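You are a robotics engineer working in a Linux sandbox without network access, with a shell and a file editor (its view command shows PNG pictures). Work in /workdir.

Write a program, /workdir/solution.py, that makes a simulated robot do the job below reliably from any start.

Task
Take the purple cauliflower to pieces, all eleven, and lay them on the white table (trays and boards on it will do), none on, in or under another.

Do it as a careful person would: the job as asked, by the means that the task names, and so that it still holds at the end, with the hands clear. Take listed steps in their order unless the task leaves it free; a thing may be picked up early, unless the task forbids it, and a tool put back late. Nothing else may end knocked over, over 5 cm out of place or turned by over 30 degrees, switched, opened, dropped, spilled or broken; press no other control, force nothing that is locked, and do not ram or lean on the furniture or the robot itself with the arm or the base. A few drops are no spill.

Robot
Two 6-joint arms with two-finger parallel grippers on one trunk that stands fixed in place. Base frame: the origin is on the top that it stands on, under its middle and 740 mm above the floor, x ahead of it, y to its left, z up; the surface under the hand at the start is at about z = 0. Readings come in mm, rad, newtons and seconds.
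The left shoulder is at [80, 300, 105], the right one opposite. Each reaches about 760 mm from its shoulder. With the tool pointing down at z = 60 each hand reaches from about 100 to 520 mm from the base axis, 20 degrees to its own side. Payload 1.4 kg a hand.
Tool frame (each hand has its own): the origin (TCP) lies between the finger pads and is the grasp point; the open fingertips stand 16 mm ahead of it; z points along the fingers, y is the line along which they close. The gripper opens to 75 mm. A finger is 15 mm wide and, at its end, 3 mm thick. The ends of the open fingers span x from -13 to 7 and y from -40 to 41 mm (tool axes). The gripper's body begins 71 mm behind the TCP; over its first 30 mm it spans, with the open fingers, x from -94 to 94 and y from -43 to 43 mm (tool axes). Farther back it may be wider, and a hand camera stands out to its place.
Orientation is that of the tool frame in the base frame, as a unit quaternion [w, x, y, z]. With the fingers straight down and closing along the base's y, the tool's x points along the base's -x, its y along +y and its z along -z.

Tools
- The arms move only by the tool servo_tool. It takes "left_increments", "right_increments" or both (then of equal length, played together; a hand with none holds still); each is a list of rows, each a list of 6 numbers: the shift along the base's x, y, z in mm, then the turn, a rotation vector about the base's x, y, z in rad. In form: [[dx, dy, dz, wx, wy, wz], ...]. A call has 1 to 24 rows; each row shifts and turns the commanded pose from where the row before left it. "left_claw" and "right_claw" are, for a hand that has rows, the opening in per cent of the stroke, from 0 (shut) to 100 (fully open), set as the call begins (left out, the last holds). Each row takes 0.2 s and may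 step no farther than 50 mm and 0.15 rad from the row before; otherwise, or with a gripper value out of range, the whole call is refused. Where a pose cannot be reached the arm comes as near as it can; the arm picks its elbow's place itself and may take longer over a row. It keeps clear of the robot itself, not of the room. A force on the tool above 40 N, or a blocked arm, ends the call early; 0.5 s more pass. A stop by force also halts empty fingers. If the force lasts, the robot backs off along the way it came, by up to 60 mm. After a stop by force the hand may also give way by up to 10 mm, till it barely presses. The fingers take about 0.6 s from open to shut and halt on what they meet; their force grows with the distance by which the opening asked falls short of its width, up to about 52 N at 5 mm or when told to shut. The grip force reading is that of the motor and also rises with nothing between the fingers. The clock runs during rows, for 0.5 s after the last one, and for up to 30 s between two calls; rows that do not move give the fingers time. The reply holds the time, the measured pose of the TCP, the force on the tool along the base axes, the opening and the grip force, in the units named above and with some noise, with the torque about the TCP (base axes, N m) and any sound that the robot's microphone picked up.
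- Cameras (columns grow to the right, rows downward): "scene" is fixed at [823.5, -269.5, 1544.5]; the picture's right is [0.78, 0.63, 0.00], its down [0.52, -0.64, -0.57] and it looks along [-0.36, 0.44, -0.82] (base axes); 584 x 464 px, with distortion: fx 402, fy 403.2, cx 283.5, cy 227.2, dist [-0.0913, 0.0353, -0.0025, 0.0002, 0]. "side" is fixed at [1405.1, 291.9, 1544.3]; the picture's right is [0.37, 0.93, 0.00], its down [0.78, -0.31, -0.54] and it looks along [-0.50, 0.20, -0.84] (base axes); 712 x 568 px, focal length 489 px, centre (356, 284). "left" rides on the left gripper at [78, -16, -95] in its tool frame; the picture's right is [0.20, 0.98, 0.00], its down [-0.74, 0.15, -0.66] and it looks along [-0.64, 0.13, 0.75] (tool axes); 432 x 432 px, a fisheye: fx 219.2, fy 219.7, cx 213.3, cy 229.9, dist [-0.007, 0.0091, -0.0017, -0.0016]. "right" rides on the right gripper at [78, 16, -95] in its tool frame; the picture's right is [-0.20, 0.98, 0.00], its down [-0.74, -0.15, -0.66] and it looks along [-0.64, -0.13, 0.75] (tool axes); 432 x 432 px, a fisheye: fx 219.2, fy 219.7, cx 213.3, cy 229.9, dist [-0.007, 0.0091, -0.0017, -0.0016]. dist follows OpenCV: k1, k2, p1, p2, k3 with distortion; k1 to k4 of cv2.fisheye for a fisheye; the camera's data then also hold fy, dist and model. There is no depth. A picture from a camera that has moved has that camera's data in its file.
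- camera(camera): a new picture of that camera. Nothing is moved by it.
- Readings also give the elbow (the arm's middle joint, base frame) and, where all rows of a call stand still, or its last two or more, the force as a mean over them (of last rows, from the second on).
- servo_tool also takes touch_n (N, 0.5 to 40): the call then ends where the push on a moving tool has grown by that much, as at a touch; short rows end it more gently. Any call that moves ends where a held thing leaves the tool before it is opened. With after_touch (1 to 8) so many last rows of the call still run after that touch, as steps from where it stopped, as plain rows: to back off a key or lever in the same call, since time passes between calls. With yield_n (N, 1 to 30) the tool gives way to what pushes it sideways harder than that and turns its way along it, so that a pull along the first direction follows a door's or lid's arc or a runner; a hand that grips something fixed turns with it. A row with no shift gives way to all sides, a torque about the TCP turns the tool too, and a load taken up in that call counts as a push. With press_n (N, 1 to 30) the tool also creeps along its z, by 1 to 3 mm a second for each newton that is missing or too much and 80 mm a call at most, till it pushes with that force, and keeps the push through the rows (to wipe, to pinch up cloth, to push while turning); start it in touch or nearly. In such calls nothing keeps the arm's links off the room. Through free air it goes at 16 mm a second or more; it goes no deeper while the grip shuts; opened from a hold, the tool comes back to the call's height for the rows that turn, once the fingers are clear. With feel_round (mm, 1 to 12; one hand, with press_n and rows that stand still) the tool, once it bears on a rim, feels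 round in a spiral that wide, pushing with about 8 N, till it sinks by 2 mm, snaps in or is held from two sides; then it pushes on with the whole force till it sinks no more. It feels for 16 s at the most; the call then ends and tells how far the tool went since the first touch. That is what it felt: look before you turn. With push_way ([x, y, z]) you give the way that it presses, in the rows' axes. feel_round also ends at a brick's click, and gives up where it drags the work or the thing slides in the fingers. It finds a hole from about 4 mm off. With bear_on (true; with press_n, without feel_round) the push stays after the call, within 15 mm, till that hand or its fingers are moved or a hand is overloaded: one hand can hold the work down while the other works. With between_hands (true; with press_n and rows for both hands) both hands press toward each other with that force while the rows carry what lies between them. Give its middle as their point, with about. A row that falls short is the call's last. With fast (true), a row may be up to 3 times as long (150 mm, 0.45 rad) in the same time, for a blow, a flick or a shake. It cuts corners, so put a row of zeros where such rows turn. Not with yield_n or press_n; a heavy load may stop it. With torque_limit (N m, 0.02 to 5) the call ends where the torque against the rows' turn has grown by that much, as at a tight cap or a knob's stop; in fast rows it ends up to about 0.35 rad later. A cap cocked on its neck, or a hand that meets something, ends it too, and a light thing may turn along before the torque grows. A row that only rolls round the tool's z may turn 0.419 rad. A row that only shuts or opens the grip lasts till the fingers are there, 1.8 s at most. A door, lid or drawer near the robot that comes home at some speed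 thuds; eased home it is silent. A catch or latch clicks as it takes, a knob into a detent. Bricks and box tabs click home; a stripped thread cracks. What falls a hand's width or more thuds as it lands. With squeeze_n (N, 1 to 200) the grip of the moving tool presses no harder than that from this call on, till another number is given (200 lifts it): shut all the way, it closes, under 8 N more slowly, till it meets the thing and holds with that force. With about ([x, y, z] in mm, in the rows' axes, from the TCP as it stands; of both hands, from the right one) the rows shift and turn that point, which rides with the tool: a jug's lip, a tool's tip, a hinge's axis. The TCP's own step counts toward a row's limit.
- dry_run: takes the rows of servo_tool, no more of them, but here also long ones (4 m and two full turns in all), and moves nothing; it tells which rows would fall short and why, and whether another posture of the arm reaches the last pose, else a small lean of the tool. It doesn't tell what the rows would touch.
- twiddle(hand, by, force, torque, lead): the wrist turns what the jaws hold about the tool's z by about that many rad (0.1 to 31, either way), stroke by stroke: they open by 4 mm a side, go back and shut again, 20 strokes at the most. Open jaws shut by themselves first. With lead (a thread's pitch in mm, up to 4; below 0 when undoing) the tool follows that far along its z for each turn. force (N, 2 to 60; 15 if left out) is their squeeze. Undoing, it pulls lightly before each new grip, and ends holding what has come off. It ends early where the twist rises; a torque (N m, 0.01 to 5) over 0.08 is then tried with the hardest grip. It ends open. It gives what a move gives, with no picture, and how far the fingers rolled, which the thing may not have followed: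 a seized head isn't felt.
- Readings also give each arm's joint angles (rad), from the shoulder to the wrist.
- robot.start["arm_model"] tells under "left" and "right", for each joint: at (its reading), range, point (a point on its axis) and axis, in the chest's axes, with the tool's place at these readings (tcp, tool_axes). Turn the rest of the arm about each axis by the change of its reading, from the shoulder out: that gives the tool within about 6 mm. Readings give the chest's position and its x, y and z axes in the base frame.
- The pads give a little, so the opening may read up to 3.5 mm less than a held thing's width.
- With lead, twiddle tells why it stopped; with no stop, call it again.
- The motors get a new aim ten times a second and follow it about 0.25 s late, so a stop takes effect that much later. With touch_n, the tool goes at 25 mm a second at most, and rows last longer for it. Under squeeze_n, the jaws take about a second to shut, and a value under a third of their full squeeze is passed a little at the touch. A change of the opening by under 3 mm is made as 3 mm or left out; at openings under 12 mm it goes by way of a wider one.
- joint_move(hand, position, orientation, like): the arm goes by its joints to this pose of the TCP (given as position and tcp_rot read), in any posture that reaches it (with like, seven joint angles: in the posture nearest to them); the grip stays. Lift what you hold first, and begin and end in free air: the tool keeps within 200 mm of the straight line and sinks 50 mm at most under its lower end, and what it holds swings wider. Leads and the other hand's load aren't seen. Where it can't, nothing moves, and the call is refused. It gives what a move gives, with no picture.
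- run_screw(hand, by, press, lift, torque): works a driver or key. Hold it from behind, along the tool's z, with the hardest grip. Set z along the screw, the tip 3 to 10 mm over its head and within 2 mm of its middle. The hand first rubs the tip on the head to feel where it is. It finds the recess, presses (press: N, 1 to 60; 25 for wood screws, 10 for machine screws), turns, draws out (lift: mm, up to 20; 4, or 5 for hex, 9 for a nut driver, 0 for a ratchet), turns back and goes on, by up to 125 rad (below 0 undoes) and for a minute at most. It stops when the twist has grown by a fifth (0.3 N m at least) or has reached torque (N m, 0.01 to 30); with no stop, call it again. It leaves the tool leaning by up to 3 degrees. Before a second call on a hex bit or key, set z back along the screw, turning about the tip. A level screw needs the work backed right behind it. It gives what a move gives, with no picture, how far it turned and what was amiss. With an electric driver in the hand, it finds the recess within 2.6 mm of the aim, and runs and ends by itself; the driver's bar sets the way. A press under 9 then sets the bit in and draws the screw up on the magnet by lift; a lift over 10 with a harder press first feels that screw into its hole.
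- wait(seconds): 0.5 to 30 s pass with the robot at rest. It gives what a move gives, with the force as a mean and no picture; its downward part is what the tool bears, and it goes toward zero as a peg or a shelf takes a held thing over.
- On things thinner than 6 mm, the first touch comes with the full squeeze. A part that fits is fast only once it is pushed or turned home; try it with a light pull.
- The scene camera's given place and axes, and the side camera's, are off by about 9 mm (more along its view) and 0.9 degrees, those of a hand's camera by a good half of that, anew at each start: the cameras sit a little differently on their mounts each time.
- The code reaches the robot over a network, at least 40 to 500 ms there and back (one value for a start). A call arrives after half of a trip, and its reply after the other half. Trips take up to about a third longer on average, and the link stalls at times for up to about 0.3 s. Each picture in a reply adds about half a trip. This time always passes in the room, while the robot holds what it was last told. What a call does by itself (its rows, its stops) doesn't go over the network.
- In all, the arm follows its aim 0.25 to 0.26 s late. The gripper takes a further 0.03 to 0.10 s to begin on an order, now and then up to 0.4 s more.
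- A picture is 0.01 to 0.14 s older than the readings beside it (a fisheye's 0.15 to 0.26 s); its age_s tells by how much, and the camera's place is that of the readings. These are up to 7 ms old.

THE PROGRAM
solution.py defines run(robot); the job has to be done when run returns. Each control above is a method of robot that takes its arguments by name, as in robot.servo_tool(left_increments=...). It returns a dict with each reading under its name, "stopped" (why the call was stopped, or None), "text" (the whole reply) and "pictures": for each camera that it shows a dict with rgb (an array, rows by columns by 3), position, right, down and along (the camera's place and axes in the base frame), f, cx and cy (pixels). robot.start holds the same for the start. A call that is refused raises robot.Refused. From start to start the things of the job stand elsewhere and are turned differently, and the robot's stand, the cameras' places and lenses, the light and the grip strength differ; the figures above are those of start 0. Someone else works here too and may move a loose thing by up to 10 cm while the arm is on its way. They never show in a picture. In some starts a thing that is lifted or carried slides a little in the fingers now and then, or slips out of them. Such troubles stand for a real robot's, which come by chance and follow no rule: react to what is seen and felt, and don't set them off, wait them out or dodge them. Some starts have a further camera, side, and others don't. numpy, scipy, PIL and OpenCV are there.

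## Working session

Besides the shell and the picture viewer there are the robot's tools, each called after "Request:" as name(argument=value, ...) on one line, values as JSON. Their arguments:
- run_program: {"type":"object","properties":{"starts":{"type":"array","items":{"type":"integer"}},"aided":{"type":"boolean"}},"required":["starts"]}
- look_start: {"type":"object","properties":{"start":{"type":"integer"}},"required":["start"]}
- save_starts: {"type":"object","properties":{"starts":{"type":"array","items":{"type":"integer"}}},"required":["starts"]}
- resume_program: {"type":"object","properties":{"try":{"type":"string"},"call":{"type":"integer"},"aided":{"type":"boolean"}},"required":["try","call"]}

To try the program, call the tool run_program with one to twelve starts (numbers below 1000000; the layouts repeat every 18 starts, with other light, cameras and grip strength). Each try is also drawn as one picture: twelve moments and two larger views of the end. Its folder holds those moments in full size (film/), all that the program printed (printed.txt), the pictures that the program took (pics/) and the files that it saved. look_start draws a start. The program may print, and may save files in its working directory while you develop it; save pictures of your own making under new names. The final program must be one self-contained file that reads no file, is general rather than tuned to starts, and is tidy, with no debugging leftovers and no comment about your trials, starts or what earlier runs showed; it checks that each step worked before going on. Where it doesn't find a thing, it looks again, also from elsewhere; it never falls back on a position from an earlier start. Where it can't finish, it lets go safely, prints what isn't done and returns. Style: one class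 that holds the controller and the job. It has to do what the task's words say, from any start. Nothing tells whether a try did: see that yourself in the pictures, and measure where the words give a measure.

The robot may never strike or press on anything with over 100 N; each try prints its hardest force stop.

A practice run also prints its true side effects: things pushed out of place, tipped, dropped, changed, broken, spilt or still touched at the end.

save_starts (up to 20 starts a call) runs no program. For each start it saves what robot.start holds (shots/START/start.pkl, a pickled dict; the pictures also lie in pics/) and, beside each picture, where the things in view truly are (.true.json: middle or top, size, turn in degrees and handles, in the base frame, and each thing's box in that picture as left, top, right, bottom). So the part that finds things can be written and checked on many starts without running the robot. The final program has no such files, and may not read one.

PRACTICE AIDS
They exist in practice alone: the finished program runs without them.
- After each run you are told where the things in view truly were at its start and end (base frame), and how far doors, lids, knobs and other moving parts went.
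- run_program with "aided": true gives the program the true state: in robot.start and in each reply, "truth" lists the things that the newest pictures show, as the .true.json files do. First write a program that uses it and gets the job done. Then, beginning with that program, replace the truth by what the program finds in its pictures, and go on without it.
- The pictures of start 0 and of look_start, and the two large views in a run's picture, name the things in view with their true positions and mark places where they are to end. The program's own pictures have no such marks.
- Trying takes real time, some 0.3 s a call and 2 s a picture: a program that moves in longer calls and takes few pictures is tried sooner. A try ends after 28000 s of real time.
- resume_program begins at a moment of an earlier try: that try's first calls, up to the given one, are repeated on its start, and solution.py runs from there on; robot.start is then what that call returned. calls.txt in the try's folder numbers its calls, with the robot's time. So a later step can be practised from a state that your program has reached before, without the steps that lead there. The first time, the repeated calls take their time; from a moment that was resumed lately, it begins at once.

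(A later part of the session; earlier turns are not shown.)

View /workdir/tmp/s_a.png

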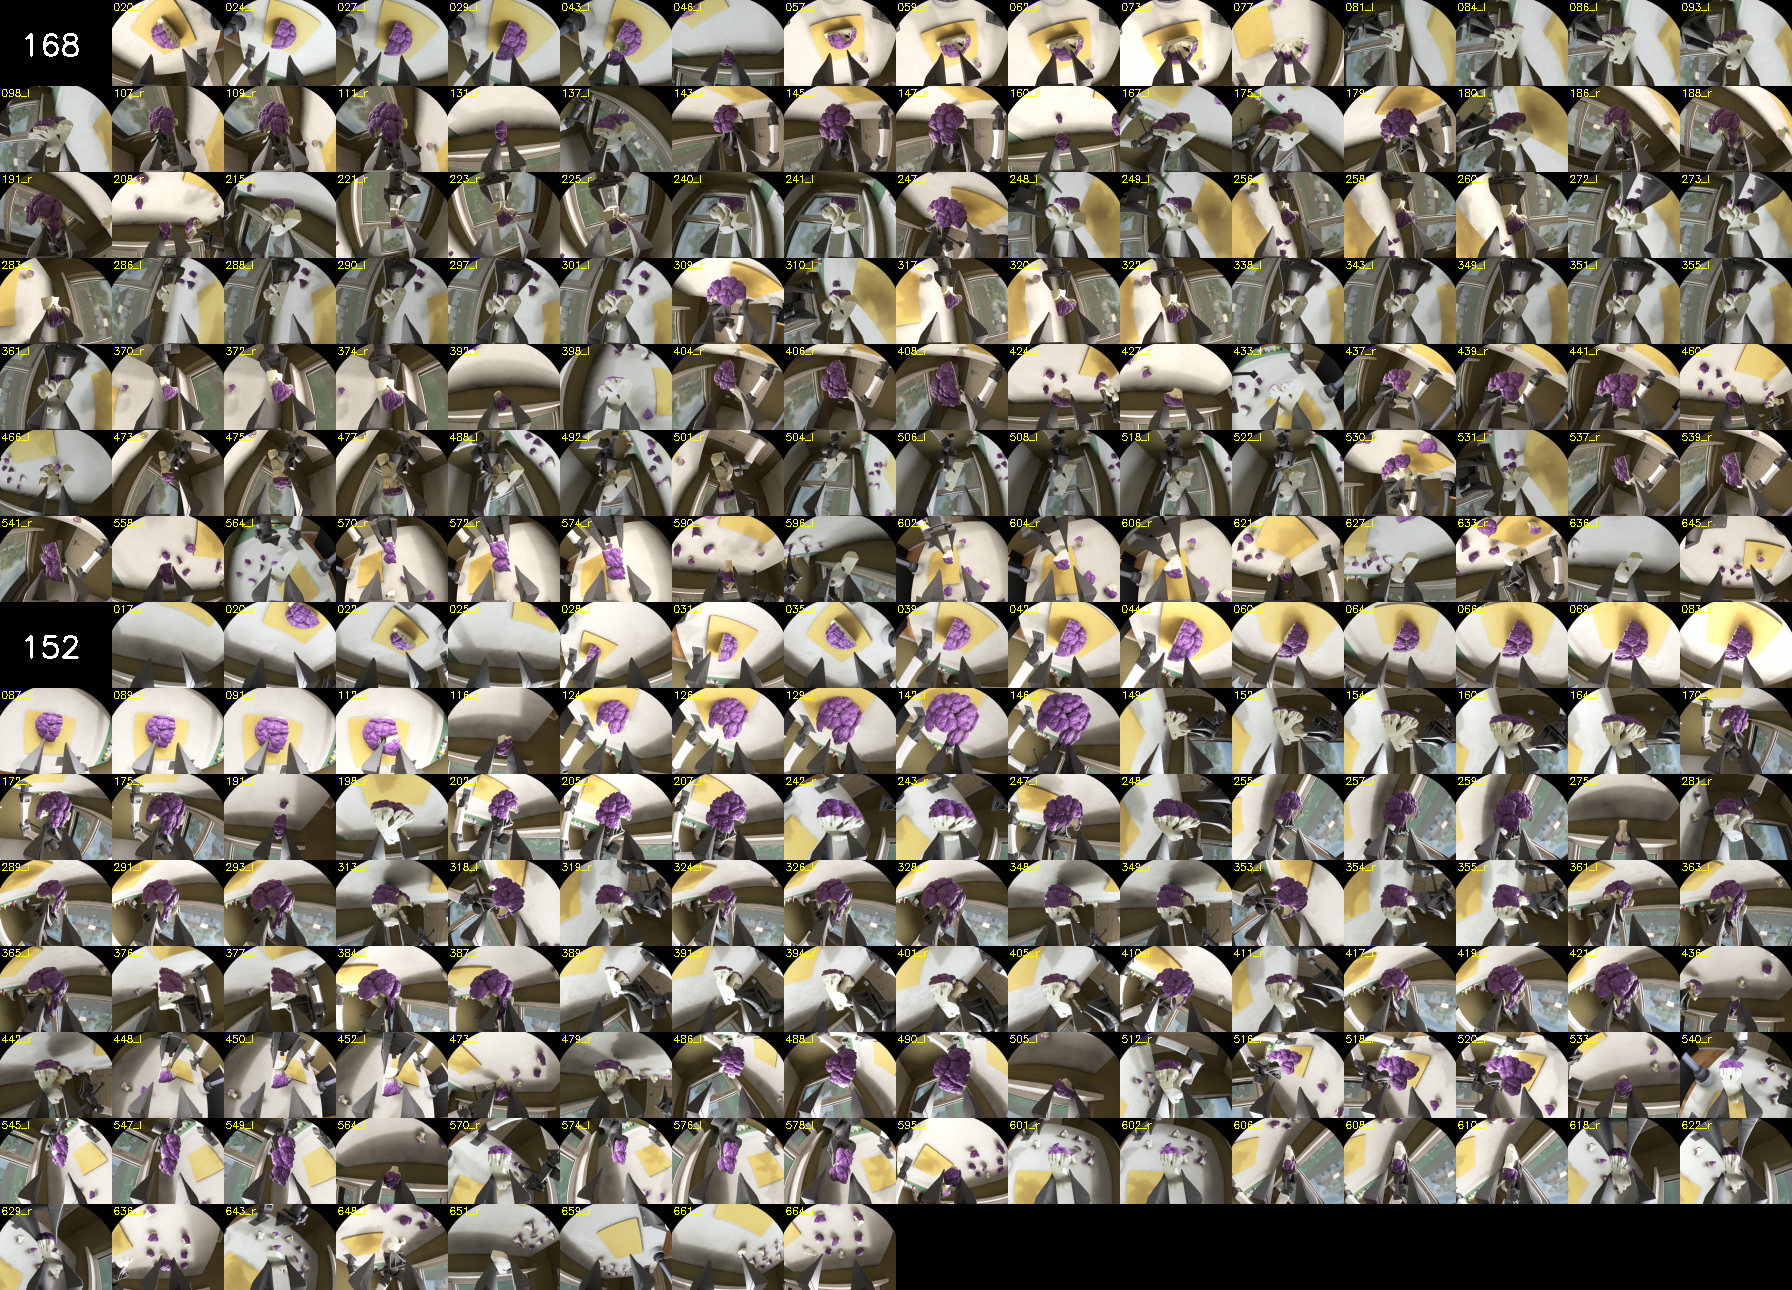

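View /workdir/tmp/s_b.png

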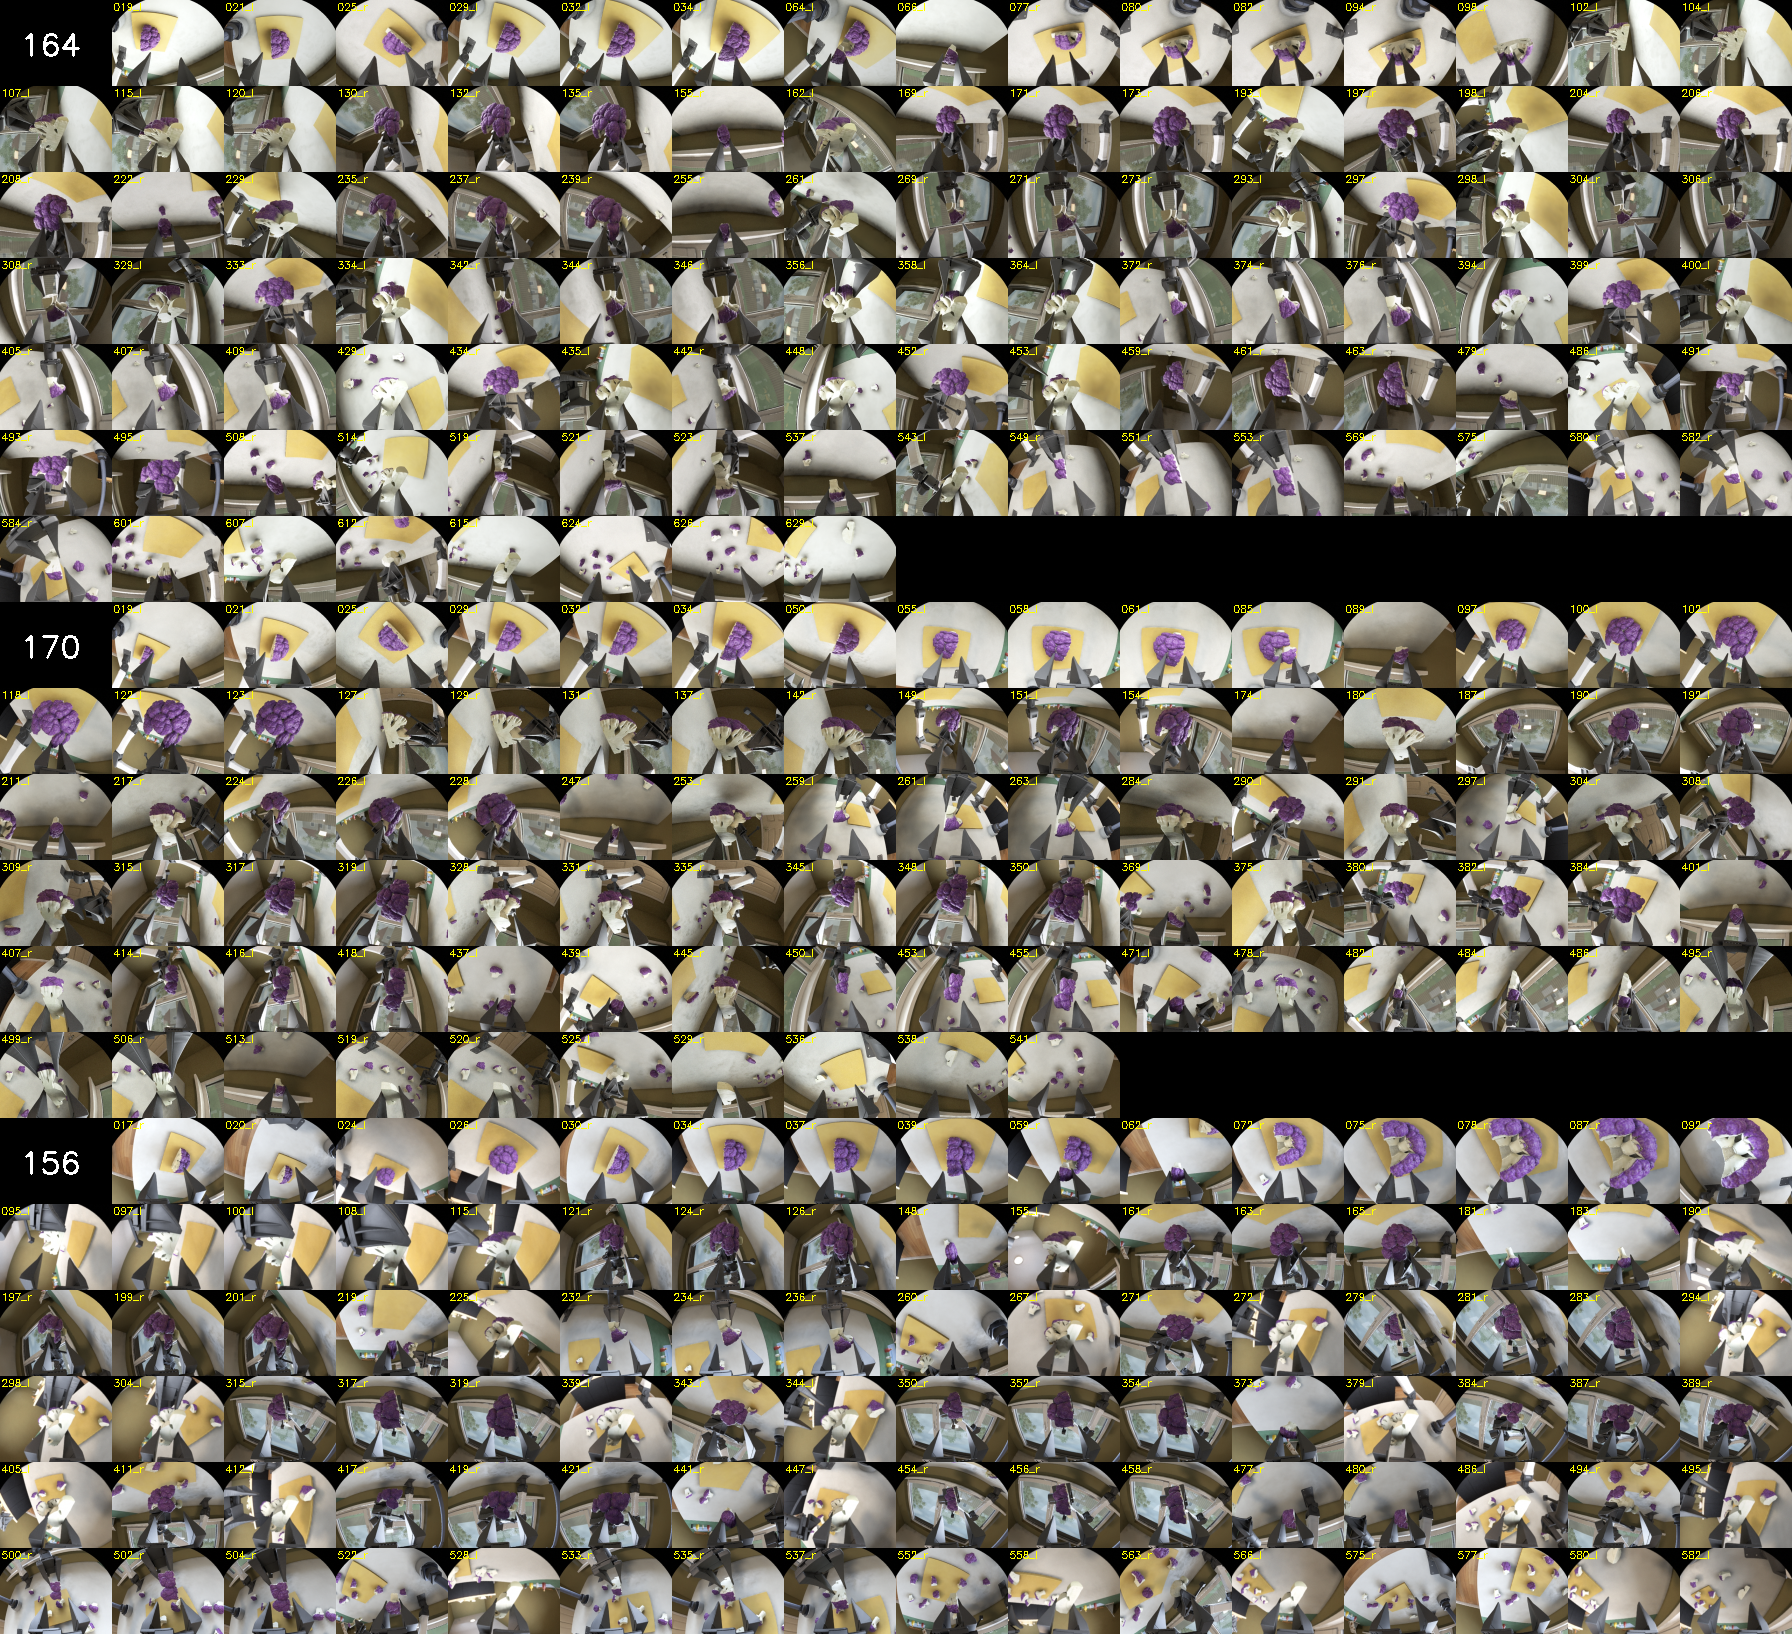

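```bash
cd /workdir && cmp solution.py dev/final_v9.py && cmp solution.py runs/187_start174/solution.py && cmp solution.py runs/186_start151/solution.py && echo "solution.py is the build that ran 151-174"; python3 -m py_compile solution.py && echo compiles; grep -n -E '^class |^def run|print\(' solution.py | cut -c1-140; grep -c -i -E 'open\(|pickle|truth|debug|TODO|/workdir' solution.py
```

```text
solution.py is the build that ran 151-174
compiles
1038:class Trouble(Exception):
1042:class Cook:
1967:            print('Trouble:', trouble)
1981:        print(f'Not sure: only {len(spots)} of the {len(FLORETS)} florets are seen lying apart on the table.')
2003:                print('Not done: no free place was reached for a piece.')
2009:            print(f'Not done: {len(self.parts) - 1} florets are still on the core.')
2014:def run(robot):
0
```

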